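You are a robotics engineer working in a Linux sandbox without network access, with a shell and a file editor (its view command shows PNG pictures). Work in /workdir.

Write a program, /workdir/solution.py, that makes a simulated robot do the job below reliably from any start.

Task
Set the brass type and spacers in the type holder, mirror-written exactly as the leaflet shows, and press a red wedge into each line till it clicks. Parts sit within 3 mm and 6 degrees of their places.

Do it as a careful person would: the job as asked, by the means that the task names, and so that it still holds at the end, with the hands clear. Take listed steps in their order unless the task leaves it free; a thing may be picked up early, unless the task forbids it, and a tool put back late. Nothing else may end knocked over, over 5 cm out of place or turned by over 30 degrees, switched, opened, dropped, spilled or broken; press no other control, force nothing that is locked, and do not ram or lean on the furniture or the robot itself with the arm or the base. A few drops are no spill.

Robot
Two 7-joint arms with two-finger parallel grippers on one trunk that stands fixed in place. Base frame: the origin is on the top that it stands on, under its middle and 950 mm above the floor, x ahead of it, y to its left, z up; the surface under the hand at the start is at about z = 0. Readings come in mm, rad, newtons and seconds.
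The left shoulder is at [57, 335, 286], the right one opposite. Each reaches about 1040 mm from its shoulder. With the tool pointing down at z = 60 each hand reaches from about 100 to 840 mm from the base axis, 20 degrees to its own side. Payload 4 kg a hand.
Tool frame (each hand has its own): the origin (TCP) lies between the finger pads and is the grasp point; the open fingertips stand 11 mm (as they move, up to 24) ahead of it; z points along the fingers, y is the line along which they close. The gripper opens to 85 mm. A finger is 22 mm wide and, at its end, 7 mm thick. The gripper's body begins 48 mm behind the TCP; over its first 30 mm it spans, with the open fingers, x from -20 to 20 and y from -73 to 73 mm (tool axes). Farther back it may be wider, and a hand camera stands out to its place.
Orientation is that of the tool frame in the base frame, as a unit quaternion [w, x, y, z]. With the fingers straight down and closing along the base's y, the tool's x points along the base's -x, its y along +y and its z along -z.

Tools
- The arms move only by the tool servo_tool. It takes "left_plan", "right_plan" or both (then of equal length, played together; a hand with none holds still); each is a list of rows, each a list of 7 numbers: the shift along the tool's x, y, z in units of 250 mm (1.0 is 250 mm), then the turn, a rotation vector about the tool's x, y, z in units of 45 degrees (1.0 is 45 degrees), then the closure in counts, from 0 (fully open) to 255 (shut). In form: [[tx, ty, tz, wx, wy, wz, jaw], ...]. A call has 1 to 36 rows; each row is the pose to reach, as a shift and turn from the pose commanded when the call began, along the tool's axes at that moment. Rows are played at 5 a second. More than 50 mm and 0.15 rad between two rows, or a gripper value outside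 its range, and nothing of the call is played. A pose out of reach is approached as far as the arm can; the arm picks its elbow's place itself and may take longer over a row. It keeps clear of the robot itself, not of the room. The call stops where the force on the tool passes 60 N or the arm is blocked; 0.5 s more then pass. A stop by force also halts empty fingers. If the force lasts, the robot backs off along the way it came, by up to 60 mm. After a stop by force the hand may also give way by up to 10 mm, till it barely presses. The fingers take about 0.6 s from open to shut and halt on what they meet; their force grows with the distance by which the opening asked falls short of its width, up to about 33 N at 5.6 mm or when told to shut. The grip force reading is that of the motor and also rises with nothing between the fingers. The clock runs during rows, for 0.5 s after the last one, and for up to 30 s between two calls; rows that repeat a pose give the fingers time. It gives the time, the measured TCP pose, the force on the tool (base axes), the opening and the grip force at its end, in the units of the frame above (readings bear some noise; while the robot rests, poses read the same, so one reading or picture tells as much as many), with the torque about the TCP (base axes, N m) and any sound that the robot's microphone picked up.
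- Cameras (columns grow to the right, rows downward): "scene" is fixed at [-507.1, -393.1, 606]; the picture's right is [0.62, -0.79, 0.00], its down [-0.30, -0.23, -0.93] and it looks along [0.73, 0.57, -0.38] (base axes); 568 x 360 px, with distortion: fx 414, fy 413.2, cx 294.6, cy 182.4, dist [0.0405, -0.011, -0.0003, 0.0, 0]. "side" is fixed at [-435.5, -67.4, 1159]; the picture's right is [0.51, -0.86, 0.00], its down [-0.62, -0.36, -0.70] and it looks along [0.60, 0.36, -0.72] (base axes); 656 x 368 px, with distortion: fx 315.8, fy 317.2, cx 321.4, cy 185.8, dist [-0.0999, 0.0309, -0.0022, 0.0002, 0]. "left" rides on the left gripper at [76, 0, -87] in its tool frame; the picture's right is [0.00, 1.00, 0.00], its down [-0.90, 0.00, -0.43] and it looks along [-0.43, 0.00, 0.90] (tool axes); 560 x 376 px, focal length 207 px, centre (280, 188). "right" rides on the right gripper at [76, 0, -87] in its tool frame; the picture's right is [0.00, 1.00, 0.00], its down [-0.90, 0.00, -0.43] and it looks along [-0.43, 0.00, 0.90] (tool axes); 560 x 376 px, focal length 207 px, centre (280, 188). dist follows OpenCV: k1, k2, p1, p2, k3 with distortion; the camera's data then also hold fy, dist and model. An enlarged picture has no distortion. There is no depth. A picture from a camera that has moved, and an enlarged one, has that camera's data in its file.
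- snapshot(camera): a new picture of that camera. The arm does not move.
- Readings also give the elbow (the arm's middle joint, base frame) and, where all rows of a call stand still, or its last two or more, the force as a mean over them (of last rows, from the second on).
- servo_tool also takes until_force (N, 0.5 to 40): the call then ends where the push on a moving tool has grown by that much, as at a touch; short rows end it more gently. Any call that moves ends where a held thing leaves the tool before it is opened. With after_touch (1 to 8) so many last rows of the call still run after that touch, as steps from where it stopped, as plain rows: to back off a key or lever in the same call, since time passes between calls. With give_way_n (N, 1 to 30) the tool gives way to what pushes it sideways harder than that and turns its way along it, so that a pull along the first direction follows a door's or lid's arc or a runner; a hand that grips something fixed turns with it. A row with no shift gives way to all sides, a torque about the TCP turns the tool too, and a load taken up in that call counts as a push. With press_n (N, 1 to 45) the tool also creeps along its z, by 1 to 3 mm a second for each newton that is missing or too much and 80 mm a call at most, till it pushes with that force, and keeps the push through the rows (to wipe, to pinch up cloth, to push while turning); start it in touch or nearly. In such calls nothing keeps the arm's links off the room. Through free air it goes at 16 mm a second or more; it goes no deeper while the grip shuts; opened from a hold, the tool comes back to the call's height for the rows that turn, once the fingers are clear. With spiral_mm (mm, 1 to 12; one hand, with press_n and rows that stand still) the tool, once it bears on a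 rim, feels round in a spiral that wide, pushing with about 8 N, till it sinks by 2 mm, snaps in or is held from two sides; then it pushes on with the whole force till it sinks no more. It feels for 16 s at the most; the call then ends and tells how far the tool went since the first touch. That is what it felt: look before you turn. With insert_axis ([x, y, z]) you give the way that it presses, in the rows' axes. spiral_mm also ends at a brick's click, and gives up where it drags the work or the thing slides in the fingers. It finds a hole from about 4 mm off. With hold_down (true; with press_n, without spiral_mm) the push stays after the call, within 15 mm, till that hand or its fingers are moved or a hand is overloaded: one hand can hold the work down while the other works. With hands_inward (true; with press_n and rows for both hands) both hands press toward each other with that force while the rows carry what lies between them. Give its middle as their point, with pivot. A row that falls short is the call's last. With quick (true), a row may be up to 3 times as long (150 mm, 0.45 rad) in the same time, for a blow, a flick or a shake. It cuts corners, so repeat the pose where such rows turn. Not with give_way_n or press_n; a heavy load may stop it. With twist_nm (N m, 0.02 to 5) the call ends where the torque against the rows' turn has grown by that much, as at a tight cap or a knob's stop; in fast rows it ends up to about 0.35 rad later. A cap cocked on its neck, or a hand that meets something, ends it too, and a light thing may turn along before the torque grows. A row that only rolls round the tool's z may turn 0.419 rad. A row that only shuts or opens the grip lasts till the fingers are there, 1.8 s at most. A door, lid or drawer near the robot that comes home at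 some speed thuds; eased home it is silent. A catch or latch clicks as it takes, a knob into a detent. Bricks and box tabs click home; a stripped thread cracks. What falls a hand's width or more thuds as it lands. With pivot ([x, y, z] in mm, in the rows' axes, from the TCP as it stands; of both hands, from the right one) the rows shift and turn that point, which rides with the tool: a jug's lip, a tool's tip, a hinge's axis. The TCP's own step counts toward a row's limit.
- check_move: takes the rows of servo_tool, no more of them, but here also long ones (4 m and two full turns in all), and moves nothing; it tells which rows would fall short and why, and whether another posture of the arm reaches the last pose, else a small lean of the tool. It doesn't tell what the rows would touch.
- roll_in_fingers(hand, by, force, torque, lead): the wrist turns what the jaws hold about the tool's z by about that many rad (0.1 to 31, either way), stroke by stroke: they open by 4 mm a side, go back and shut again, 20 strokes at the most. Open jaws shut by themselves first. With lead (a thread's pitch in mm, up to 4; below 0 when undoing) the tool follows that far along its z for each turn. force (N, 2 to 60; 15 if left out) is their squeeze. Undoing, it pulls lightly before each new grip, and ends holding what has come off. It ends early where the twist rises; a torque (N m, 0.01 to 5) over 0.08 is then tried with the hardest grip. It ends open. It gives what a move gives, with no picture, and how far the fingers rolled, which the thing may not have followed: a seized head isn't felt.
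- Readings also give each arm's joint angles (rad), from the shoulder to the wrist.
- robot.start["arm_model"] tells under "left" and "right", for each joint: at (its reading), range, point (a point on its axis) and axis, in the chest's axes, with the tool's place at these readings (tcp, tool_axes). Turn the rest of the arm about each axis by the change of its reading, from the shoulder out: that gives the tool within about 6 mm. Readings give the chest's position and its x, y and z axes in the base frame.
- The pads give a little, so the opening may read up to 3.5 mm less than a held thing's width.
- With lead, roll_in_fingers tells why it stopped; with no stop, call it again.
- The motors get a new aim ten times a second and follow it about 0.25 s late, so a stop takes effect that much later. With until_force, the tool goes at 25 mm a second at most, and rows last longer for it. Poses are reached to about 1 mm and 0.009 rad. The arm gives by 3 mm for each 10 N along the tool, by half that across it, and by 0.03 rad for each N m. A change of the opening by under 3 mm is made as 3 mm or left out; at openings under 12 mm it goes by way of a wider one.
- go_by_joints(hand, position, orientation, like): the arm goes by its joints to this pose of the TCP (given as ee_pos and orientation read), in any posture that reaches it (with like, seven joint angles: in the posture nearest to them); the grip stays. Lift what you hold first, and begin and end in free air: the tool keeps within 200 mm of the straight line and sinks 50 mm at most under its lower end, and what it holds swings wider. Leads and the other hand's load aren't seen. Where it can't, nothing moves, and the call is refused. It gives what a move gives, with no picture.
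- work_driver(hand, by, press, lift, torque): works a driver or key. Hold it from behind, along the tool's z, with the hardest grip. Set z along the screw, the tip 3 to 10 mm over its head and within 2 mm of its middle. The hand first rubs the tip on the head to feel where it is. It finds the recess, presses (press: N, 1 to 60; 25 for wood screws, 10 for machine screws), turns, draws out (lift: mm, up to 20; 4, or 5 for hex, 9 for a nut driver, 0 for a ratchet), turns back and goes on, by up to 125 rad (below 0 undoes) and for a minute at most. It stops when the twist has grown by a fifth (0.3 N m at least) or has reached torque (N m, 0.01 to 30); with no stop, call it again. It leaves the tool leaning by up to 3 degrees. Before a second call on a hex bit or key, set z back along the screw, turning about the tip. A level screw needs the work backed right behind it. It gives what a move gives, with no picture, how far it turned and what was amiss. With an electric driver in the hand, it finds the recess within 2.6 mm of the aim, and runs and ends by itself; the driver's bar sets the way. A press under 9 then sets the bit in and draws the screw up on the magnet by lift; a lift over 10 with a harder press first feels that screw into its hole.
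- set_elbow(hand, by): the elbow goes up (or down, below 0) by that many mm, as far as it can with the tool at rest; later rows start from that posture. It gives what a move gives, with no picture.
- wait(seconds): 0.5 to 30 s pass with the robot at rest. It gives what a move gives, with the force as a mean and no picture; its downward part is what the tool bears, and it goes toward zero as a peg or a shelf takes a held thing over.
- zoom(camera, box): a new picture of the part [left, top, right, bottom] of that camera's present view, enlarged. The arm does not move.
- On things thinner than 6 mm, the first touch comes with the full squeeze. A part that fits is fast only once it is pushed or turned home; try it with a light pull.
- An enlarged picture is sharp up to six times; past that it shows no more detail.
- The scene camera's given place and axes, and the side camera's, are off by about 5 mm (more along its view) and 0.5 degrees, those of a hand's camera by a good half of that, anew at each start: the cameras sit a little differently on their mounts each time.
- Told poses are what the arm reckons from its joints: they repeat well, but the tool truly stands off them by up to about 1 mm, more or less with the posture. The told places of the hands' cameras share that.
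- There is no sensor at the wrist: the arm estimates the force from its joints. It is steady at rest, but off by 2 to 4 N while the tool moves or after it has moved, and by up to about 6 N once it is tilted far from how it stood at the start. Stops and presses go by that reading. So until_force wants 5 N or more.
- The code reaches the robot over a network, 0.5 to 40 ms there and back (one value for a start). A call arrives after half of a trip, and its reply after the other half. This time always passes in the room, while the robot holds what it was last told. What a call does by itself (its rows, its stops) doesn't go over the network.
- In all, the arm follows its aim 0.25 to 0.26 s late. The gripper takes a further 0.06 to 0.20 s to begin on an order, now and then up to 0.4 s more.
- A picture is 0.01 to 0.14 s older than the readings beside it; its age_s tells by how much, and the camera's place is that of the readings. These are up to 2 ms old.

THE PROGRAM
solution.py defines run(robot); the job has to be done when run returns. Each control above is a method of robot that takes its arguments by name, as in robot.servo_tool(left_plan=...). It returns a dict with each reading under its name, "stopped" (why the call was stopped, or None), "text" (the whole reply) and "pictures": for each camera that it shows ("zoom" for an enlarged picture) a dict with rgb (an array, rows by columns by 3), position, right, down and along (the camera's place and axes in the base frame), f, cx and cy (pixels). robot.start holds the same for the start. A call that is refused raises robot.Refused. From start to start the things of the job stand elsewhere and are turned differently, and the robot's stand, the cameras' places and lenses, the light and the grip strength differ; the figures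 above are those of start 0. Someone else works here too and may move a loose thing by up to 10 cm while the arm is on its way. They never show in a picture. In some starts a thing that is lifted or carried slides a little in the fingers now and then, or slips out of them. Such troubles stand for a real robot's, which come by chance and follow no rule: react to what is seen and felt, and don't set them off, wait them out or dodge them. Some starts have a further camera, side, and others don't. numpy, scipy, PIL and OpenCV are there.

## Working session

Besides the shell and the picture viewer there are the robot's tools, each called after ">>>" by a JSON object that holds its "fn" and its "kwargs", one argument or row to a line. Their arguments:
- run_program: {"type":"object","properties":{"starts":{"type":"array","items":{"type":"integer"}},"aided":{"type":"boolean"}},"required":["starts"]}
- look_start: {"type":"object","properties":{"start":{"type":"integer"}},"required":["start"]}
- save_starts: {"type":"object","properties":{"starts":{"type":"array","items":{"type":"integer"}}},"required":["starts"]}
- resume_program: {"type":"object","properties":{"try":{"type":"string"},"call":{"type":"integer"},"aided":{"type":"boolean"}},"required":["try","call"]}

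Start 0 reads:
clock: 0.0
left_ee_pos: [527.5, 286.0, 276.8]
left_orientation: [0.0, 0.002, 1.0, -0.001]
left_ft_force: [0.0, 0.0, 0.0]
left_ft_torque: [0.0, 0.0, 0.0]
left_grip_width: 85.2
left_finger_force: 0.0
left_joint angles: [-0.492, 0.602, -1.014, 1.415, 0.508, 1.401, 2.62]
left_elbow: [262.0, 448.0, 636.1]
right_ee_pos: [427.6, -169.2, 349.0]
right_orientation: [0.0, 0.0, 1.0, 0.0]
right_ft_force: [0.0, 0.0, 0.0]
right_ft_torque: [0.0, 0.0, 0.0]
right_grip_width: 85.2
right_finger_force: 0.1
right_joint angles: [-0.168, 0.3, -0.791, 1.461, 0.213, 1.47, 2.519]
right_elbow: [176.9, -357.0, 689.0]
chest position: [-0.0, -0.1, 285.7]
chest axes: [[1.0, -0.0002, 0.0], [0.0002, 1.0, 0.0], [0.0, 0.0, 1.0]]
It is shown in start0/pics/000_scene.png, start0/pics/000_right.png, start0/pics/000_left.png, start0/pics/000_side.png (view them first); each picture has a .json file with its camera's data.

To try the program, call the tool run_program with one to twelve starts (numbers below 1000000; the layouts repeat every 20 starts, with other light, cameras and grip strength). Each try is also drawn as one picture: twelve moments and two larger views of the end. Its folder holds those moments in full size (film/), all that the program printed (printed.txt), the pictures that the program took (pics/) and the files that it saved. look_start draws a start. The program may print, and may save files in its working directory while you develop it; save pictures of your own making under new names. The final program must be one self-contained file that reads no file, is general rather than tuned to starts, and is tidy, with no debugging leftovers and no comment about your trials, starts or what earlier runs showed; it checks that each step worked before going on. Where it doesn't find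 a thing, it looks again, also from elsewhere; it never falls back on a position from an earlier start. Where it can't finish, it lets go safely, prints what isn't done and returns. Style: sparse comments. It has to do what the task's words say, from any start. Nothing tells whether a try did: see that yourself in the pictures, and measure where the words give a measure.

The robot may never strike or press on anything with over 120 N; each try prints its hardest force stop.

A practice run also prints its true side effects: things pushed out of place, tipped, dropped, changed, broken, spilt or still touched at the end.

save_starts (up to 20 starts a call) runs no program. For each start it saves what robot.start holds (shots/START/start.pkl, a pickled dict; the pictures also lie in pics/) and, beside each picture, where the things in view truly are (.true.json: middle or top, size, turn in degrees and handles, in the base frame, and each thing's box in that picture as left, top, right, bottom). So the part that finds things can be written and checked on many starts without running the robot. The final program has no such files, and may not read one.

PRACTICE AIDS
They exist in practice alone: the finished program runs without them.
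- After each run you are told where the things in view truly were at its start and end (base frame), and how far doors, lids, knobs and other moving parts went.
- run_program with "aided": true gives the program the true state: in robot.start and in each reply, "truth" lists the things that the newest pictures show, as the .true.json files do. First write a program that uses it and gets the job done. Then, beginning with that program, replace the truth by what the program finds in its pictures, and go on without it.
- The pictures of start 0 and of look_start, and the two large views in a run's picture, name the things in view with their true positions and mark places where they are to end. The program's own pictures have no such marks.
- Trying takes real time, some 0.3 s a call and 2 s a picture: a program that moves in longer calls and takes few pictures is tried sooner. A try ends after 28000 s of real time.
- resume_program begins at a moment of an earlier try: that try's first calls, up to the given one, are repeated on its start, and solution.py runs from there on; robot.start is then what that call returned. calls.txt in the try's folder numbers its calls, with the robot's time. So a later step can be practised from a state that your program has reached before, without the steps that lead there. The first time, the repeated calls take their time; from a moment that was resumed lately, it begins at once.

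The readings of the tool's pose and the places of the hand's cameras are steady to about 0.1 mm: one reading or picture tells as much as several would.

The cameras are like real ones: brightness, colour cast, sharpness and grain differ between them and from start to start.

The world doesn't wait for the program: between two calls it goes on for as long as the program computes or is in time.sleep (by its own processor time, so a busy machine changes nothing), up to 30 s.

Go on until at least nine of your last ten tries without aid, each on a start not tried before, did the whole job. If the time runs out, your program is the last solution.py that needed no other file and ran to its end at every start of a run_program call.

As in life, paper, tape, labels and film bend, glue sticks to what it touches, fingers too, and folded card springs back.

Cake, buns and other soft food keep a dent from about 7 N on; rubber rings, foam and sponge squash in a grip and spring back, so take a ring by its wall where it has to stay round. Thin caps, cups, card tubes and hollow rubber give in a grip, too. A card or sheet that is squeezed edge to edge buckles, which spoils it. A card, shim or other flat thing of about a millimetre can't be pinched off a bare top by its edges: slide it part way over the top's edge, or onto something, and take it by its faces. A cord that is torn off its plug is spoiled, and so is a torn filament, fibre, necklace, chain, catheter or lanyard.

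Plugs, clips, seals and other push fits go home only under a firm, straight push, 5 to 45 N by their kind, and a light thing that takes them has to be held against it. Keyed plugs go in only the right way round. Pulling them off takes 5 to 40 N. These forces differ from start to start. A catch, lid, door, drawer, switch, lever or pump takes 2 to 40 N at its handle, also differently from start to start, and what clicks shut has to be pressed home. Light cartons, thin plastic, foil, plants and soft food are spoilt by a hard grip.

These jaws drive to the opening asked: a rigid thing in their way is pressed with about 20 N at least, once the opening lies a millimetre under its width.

```bash
cd /workdir; ls -laR . | head -50; cat start0/pics/*.json; nproc; free -g; python3 -c "import cv2, scipy, numpy; print(cv2.__version__, scipy.__version__, numpy.__version__)"; pip list 2>/dev/null
```

```text
.:
total 16
drwxr-xr-x  4 agent agent 4096 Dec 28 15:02 .
drwxr-xr-x 22 root  root  4096 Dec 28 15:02 ..
drwxr-xr-x  2 agent agent 4096 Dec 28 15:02 pics
drwxr-xr-x  3 agent agent 4096 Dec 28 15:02 start0

./pics:
total 8
drwxr-xr-x 2 agent agent 4096 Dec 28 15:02 .
drwxr-xr-x 4 agent agent 4096 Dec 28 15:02 ..

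./start0:
total 12
drwxr-xr-x 3 agent agent 4096 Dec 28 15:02 .
drwxr-xr-x 4 agent agent 4096 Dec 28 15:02 ..
drwxr-xr-x 2 agent agent 4096 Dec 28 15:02 pics

./start0/pics:
total 1384
drwxr-xr-x 2 agent agent   4096 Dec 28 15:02 .
drwxr-xr-x 3 agent agent   4096 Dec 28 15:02 ..
-rw-r--r-- 1 agent agent    194 Jan  1  1970 000_left.json
-rw-r--r-- 1 agent agent 325280 Jan  1  1970 000_left.png
-rw-r--r-- 1 agent agent    192 Jan  1  1970 000_right.json
-rw-r--r-- 1 agent agent 329099 Jan  1  1970 000_right.png
-rw-r--r-- 1 agent agent    271 Jan  1  1970 000_scene.json
-rw-r--r-- 1 agent agent 338074 Jan  1  1970 000_scene.png
-rw-r--r-- 1 agent agent    276 Jan  1  1970 000_side.json
-rw-r--r-- 1 agent agent 391573 Jan  1  1970 000_side.png
{"position": [451.6, 286.8, 363.2], "right": [0.0047, 1.0, -0.0015], "down": [0.9021, -0.0036, 0.4316], "along": [0.4316, -0.0034, -0.9021], "f": 207.1, "cx": 280.0, "cy": 188.0, "age_s": 0.043}{"position": [352.1, -169.5, 435.3], "right": [0.0014, 1.0, 0.0002], "down": [0.9019, -0.0013, 0.432], "along": [0.432, -0.0005, -0.9019], "f": 207.1, "cx": 280.0, "cy": 188.0, "age_s": 0.055}{"position": [-507.1, -393.1, 606.0], "right": [0.6172, -0.7868, 0.0], "down": [-0.298, -0.2338, -0.9255], "along": [0.7282, 0.5712, -0.3788], "f": 414.0, "cx": 294.6, "cy": 182.4, "fy": 413.2, "dist": [0.0405, -0.011, -0.0003, 0.0, 0], "model": "radial", "age_s": 0.049}{"position": [-435.5, -67.4, 1159.0], "right": [0.5094, -0.8605, 0.0], "down": [-0.6157, -0.3645, -0.6986], "along": [0.6011, 0.3559, -0.7155], "f": 315.8, "cx": 321.4, "cy": 185.8, "fy": 317.2, "dist": [-0.0999, 0.0309, -0.0022, 0.0002, 0], "model": "radial", "age_s": 0.036}2
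               total        used        free      shared  buff/cache   available
Mem:               3           0           3           0           0           3
Swap:              0           0           0
4.12.0 1.16.1 2.3.5
```

View /workdir/start0/pics/000_scene.png

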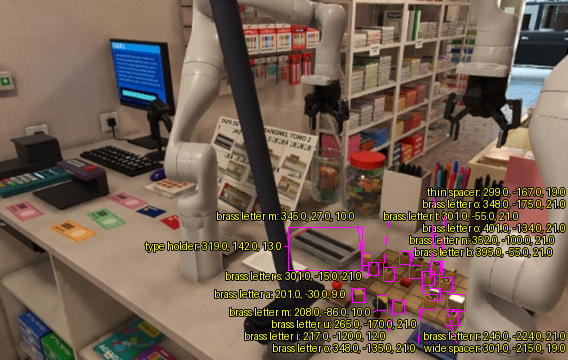

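View /workdir/start0/pics/000_right.png

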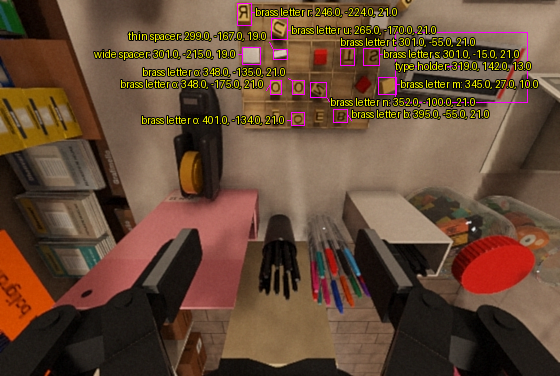

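View /workdir/start0/pics/000_left.png

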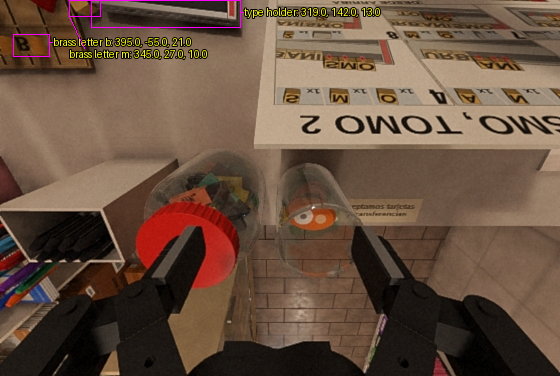

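View /workdir/start0/pics/000_side.png

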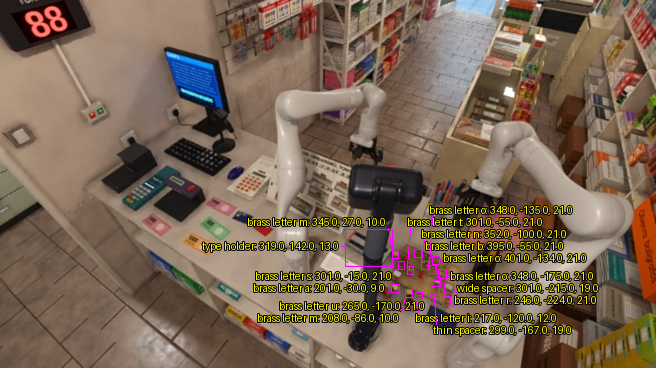

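>>> {"fn": "save_starts", "kwargs": {
  "starts": [0,1,2,3,4,5,6,7,8,9,10,11,12,13,14,15,16,17,18,19]
}}

```text
shots/0: start.pkl, pics/000_scene.true.json, pics/000_right.true.json, pics/000_left.true.json, pics/000_side.true.json
shots/1: start.pkl, pics/000_scene.true.json, pics/000_right.true.json, pics/000_left.true.json, pics/000_side.true.json
shots/2: start.pkl, pics/000_scene.true.json, pics/000_right.true.json, pics/000_left.true.json, pics/000_side.true.json
shots/3: start.pkl, pics/000_scene.true.json, pics/000_right.true.json, pics/000_left.true.json, pics/000_side.true.json
shots/4: start.pkl, pics/000_scene.true.json, pics/000_right.true.json, pics/000_left.true.json, pics/000_side.true.json
shots/5: start.pkl, pics/000_scene.true.json, pics/000_right.true.json, pics/000_left.true.json, pics/000_side.true.json
shots/6: start.pkl, pics/000_scene.true.json, pics/000_right.true.json, pics/000_left.true.json, pics/000_side.true.json
shots/7: start.pkl, pics/000_scene.true.json, pics/000_right.true.json, pics/000_left.true.json, pics/000_side.true.json
shots/8: start.pkl, pics/000_scene.true.json, pics/000_right.true.json, pics/000_left.true.json, pics/000_side.true.json
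shots/9: start.pkl, pics/000_scene.true.json, pics/000_right.true.json, pics/000_left.true.json, pics/000_side.true.json
shots/10: start.pkl, pics/000_scene.true.json, pics/000_right.true.json, pics/000_left.true.json, pics/000_side.true.json
shots/11: start.pkl, pics/000_scene.true.json, pics/000_right.true.json, pics/000_left.true.json, pics/000_side.true.json
shots/12: start.pkl, pics/000_scene.true.json, pics/000_right.true.json, pics/000_left.true.json, pics/000_side.true.json
shots/13: start.pkl, pics/000_scene.true.json, pics/000_right.true.json, pics/000_left.true.json, pics/000_side.true.json
shots/14: start.pkl, pics/000_scene.true.json, pics/000_right.true.json, pics/000_left.true.json, pics/000_side.true.json
shots/15: start.pkl, pics/000_scene.true.json, pics/000_right.true.json, pics/000_left.true.json, pics/000_side.true.json
shots/16: start.pkl, pics/000_scene.true.json, pics/000_right.true.json, pics/000_left.true.json, pics/000_side.true.json
shots/17: start.pkl, pics/000_scene.true.json, pics/000_right.true.json, pics/000_left.true.json, pics/000_side.true.json
shots/18: start.pkl, pics/000_scene.true.json, pics/000_right.true.json, pics/000_left.true.json, pics/000_side.true.json
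shots/19: start.pkl, pics/000_scene.true.json, pics/000_right.true.json, pics/000_left.true.json, pics/000_side.true.json
```

```bash
cd /workdir; ls shots/0/pics; cat shots/0/pics/000_scene.true.json; echo; cat shots/0/pics/000_right.true.json; python3 -c "
import pickle
d=pickle.load(open('shots/0/start.pkl','rb'))
for k,v in d.items():
    if k=='pictures':
        for c,p in v.items(): print(c,{a:(b if a!='rgb' else b.shape) for a,b in p.items()})
    else: print(k,repr(v))
"
```

```text
000_left.json
000_left.png
000_left.true.json
000_right.json
000_right.png
000_right.true.json
000_scene.json
000_scene.png
000_scene.true.json
000_side.json
000_side.png
000_side.true.json
{"time_s": 0.0, "things": [{"name": "type holder", "centre": [319.0, 142.0, 13.0], "size": [185.0, 88.0, 25.0], "yaw": -95.0, "tilt": 0, "foot_top_z": [0.0, 25.0], "box": [288, 227, 362, 270]}, {"name": "brass letter u", "centre": [265.0, -170.0, 21.0], "size": [16.0, 21.0, 23.0], "yaw": -22.0, "tilt": 0, "foot_top_z": [9.0, 32.0], "box": [423, 294, 437, 309]}, {"name": "brass letter r", "centre": [246.0, -224.0, 21.0], "size": [17.0, 21.0, 23.0], "yaw": 91.0, "tilt": 0, "foot_top_z": [9.0, 32.0], "box": [445, 309, 458, 325]}, {"name": "brass letter b", "centre": [395.0, -55.0, 21.0], "size": [17.0, 21.0, 23.0], "yaw": -90.0, "tilt": 0, "foot_top_z": [9.0, 32.0], "box": [399, 251, 410, 264]}, {"name": "brass letter a", "centre": [201.0, -30.0, 9.0], "size": [18.0, 21.0, 23.0], "yaw": -97.0, "tilt": 90, "foot_top_z": [0.0, 18.0], "box": [352, 288, 364, 302]}, {"name": "brass letter n", "centre": [352.0, -100.0, 21.0], "size": [15.0, 21.0, 23.0], "yaw": -27.0, "tilt": 0, "foot_top_z": [9.0, 32.0], "box": [409, 265, 421, 278]}, {"name": "brass letter i", "centre": [217.0, -120.0, 12.0], "size": [9.0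, 21.0, 23.0], "yaw": 3.0, "tilt": 0, "foot_top_z": [0.0, 23.0], "box": [392, 300, 404, 313]}, {"name": "brass letter s", "centre": [301.0, -15.0, 21.0], "size": [16.0, 21.0, 23.0], "yaw": -90.0, "tilt": 0, "foot_top_z": [9.0, 32.0], "box": [368, 262, 378, 275]}, {"name": "brass letter m", "centre": [208.0, -86.0, 10.0], "size": [19.0, 21.0, 23.0], "yaw": -88.0, "tilt": 90, "foot_top_z": [0.0, 19.0], "box": [377, 295, 387, 310]}, {"name": "brass letter o", "centre": [401.0, -134.0, 21.0], "size": [19.0, 21.0, 23.0], "yaw": -173.0, "tilt": 0, "foot_top_z": [9.0, 32.0], "box": [431, 261, 442, 274]}, {"name": "wide spacer", "centre": [301.0, -215.0, 19.0], "size": [27.0, 21.0, 20.0], "yaw": -90.0, "tilt": 0, "foot_top_z": [9.0, 29.0], "box": [447, 294, 465, 311]}, {"name": "brass letter t", "centre": [301.0, -55.0, 21.0], "size": [14.0, 21.0, 23.0], "yaw": -90.0, "tilt": 0, "foot_top_z": [9.0, 32.0], "box": [383, 267, 394, 281]}, {"name": "brass letter o", "centre": [348.0, -135.0, 21.0], "size": [19.0, 21.0, 23.0], "yaw": -90.0, "tilt": 0, "foot_top_z": [9.0, 32.0], "box": [422, 271, 434, 285]}, {"name": "brass letter m", "centre": [345.0, 27.0, 10.0], "size": [19.0, 21.0, 23.0], "yaw": -67.0, "tilt": 90, "foot_top_z": [0.0, 19.0], "box": [361, 253, 371, 265]}, {"name": "brass letter o", "centre": [348.0, -175.0, 21.0], "size": [19.0, 21.0, 23.0], "yaw": -90.0, "tilt": 0, "foot_top_z": [9.0, 32.0], "box": [439, 277, 452, 291]}, {"name": "thin spacer", "centre": [299.0, -167.0, 19.0], "size": [8.0, 21.0, 20.0], "yaw": 11.0, "tilt": 0, "foot_top_z": [9.0, 29.0], "box": [429, 288, 440, 300]}]}
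{"time_s": 0.0, "things": [{"name": "type holder", "centre": [319.0, 142.0, 13.0], "size": [185.0, 88.0, 25.0], "yaw": -95.0, "tilt": 0, "foot_top_z": [0.0, 25.0], "box": [395, 32, 527, 102]}, {"name": "brass letter u", "centre": [265.0, -170.0, 21.0], "size": [16.0, 21.0, 23.0], "yaw": -22.0, "tilt": 0, "foot_top_z": [9.0, 32.0], "box": [271, 18, 287, 39]}, {"name": "brass letter r", "centre": [246.0, -224.0, 21.0], "size": [17.0, 21.0, 23.0], "yaw": 91.0, "tilt": 0, "foot_top_z": [9.0, 32.0], "box": [237, 3, 251, 25]}, {"name": "brass letter b", "centre": [395.0, -55.0, 21.0], "size": [17.0, 21.0, 23.0], "yaw": -90.0, "tilt": 0, "foot_top_z": [9.0, 32.0], "box": [333, 109, 347, 122]}, {"name": "brass letter a", "centre": [201.0, -30.0, 9.0], "size": [18.0, 21.0, 23.0], "yaw": -97.0, "tilt": 90, "foot_top_z": [0.0, 18.0]}, {"name": "brass letter n", "centre": [352.0, -100.0, 21.0], "size": [15.0, 21.0, 23.0], "yaw": -27.0, "tilt": 0, "foot_top_z": [9.0, 32.0], "box": [310, 82, 326, 97]}, {"name": "brass letter i", "centre": [217.0, -120.0, 12.0], "size": [9.0, 21.0, 23.0], "yaw": 3.0, "tilt": 0, "foot_top_z": [0.0, 23.0]}, {"name": "brass letter s", "centre": [301.0, -15.0, 21.0], "size": [16.0, 21.0, 23.0], "yaw": -90.0, "tilt": 0, "foot_top_z": [9.0, 32.0], "box": [363, 48, 379, 65]}, {"name": "brass letter m", "centre": [208.0, -86.0, 10.0], "size": [19.0, 21.0, 23.0], "yaw": -88.0, "tilt": 90, "foot_top_z": [0.0, 19.0]}, {"name": "brass letter o", "centre": [401.0, -134.0, 21.0], "size": [19.0, 21.0, 23.0], "yaw": -173.0, "tilt": 0, "foot_top_z": [9.0, 32.0], "box": [291, 112, 304, 125]}, {"name": "wide spacer", "centre": [301.0, -215.0, 19.0], "size": [27.0, 21.0, 20.0], "yaw": -90.0, "tilt": 0, "foot_top_z": [9.0, 29.0], "box": [242, 47, 260, 64]}, {"name": "brass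 letter t", "centre": [301.0, -55.0, 21.0], "size": [14.0, 21.0, 23.0], "yaw": -90.0, "tilt": 0, "foot_top_z": [9.0, 32.0], "box": [340, 48, 354, 65]}, {"name": "brass letter o", "centre": [348.0, -135.0, 21.0], "size": [19.0, 21.0, 23.0], "yaw": -90.0, "tilt": 0, "foot_top_z": [9.0, 32.0], "box": [292, 80, 304, 94]}, {"name": "brass letter m", "centre": [345.0, 27.0, 10.0], "size": [19.0, 21.0, 23.0], "yaw": -67.0, "tilt": 90, "foot_top_z": [0.0, 19.0], "box": [378, 77, 396, 94]}, {"name": "brass letter o", "centre": [348.0, -175.0, 21.0], "size": [19.0, 21.0, 23.0], "yaw": -90.0, "tilt": 0, "foot_top_z": [9.0, 32.0], "box": [270, 80, 281, 94]}, {"name": "thin spacer", "centre": [299.0, -167.0, 19.0], "size": [8.0, 21.0, 20.0], "yaw": 11.0, "tilt": 0, "foot_top_z": [9.0, 29.0], "box": [273, 49, 287, 59]}]}stopped None
text 'clock: 0.0\nleft_ee_pos: [527.5, 286.0, 276.8]\nleft_orientation: [0.0, 0.002, 1.0, -0.001]\nleft_ft_force: [0.0, 0.0, 0.0]\nleft_ft_torque: [0.0, 0.0, 0.0]\nleft_grip_width: 85.2\nleft_finger_force: 0.0\nleft_joint angles: [-0.492, 0.602, -1.014, 1.415, 0.508, 1.401, 2.62]\nleft_elbow: [262.0, 448.0, 636.1]\nright_ee_pos: [427.6, -169.2, 349.0]\nright_orientation: [0.0, 0.0, 1.0, 0.0]\nright_ft_force: [0.0, 0.0, 0.0]\nright_ft_torque: [0.0, 0.0, 0.0]\nright_grip_width: 85.2\nright_finger_force: 0.1\nright_joint angles: [-0.168, 0.3, -0.791, 1.461, 0.213, 1.47, 2.519]\nright_elbow: [176.9, -357.0, 689.0]\nchest position: [-0.0, -0.1, 285.7]\nchest axes: [[1.0, -0.0002, 0.0], [0.0002, 1.0, 0.0], [0.0, 0.0, 1.0]]'
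clock 0.0
left_ee_pos [527.5, 286.0, 276.8]
left_orientation [0.0, 0.002, 1.0, -0.001]
left_ft_force [0.0, 0.0, 0.0]
left_ft_torque [0.0, 0.0, 0.0]
left_grip_width 85.2
left_finger_force 0.0
left_joint angles [-0.492, 0.602, -1.014, 1.415, 0.508, 1.401, 2.62]
left_elbow [262.0, 448.0, 636.1]
right_ee_pos [427.6, -169.2, 349.0]
right_orientation [0.0, 0.0, 1.0, 0.0]
right_ft_force [0.0, 0.0, 0.0]
right_ft_torque [0.0, 0.0, 0.0]
right_grip_width 85.2
right_finger_force 0.1
right_joint angles [-0.168, 0.3, -0.791, 1.461, 0.213, 1.47, 2.519]
right_elbow [176.9, -357.0, 689.0]
chest position [-0.0, -0.1, 285.7]
chest axes [[1.0, -0.0002, 0.0], [0.0002, 1.0, 0.0], [0.0, 0.0, 1.0]]
scene {'position': array([-507.1, -393.1,  606. ]), 'right': array([ 0.6172, -0.7868,  0.    ]), 'down': array([-0.298 , -0.2338, -0.9255]), 'along': array([ 0.7282,  0.5712, -0.3788]), 'f': 414.0, 'cx': 294.6, 'cy': 182.4, 'fy': 413.2, 'dist': array([ 0.0405, -0.011 , -0.0003,  0.    ,  0.    ]), 'model': 'radial', 'age_s': 0.049, 'rgb': (360, 568, 3)}
right {'position': array([ 352.1, -169.5,  435.3]), 'right': array([1.4e-03, 1.0e+00, 2.0e-04]), 'down': array([ 0.9019, -0.0013,  0.432 ]), 'along': array([ 4.320e-01, -5.000e-04, -9.019e-01]), 'f': 207.1, 'cx': 280.0, 'cy': 188.0, 'age_s': 0.055, 'rgb': (376, 560, 3)}
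left {'position': array([451.6, 286.8, 363.2]), 'right': array([ 0.0047,  1.    , -0.0015]), 'down': array([ 0.9021, -0.0036,  0.4316]), 'along': array([ 0.4316, -0.0034, -0.9021]), 'f': 207.1, 'cx': 280.0, 'cy': 188.0, 'age_s': 0.043, 'rgb': (376, 560, 3)}
side {'position': array([-435.5,  -67.4, 1159. ]), 'right': array([ 0.5094, -0.8605,  0.    ]), 'down': array([-0.6157, -0.3645, -0.6986]), 'along': array([ 0.6011,  0.3559, -0.7155]), 'f': 315.8, 'cx': 321.4, 'cy': 185.8, 'fy': 317.2, 'dist': array([-0.0999,  0.0309, -0.0022,  0.0002,  0.    ]), 'model': 'radial', 'age_s': 0.036, 'rgb': (368, 656, 3)}
arm_model {'left': {'at': [-0.49166, 0.60127, -1.01456, 1.41529, 0.50754, 1.40202, 2.61904], 'range': [[-3.05433, 3.05433], [-2.19911, 2.19911], [-3.05433, 3.05433], [0.03491, 2.53073], [-3.05433, 3.05433], [-2.04204, 2.04204], [-3.05433, 3.05433]], 'point': [[60.0, 330.0, -128.3], [57.5, 334.7, 0.0], [159.4, 396.6, 173.5], [261.9, 447.7, 350.0], [437.3, 339.4, 318.2], [527.5, 286.8, 300.5], [527.4, 286.4, 133.0]], 'axis': [[0.0, 0.0, -1.0], [-0.4722, 0.8815, 0.0], [0.4987, 0.2671, 0.8246], [0.368, 0.7961, -0.4805], [0.8525, -0.4951, -0.1675], [0.502, 0.8649, -0.0015], [-0.0002, -0.0016, -1.0]], 'slides': [False, False, False, False, False, False, False], 'tcp': [527.4, 286.2, -9.0], 'tool_axes': [[-1.0, 0.0034, 0.0002], [0.0034, 1.0, -0.0016], [-0.0002, -0.0016, -1.0]]}, 'right': {'at': [-0.1672, 0.30037, -0.79098, 1.46014, 0.21328, 1.46887, 2.51834], 'range': [[-3.05433, 3.05433], [-2.19911, 2.19911], [-3.05433, 3.05433], [0.03491, 2.53073], [-3.05433, 3.05433], [-2.04204, 2.04204], [-3.05433, 3.05433]], 'point': [[60.0, -330.0, -128.3], [59.1, -335.3, 0.0], [119.4, -351.9, 201.0], [177.3, -357.2, 403.3], [342.2, -231.0, 383.5], [427.7, -169.4, 372.8], [427.6, -169.3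, 205.3]], 'axis': [[0.0, 0.0, 1.0], [0.1664, 0.9861, 0.0], [-0.2917, 0.0492, -0.9552], [-0.5528, 0.8063, 0.2104], [-0.808, -0.5804, 0.1014], [-0.5834, 0.8122, -0.0002], [-0.0005, -0.0001, 1.0]], 'slides': [False, False, False, False, False, False, False], 'tcp': [427.7, -169.3, 63.3], 'tool_axes': [[-1.0, 0.0004, -0.0005], [0.0004, 1.0, 0.0001], [0.0005, 0.0001, -1.0]]}}
```

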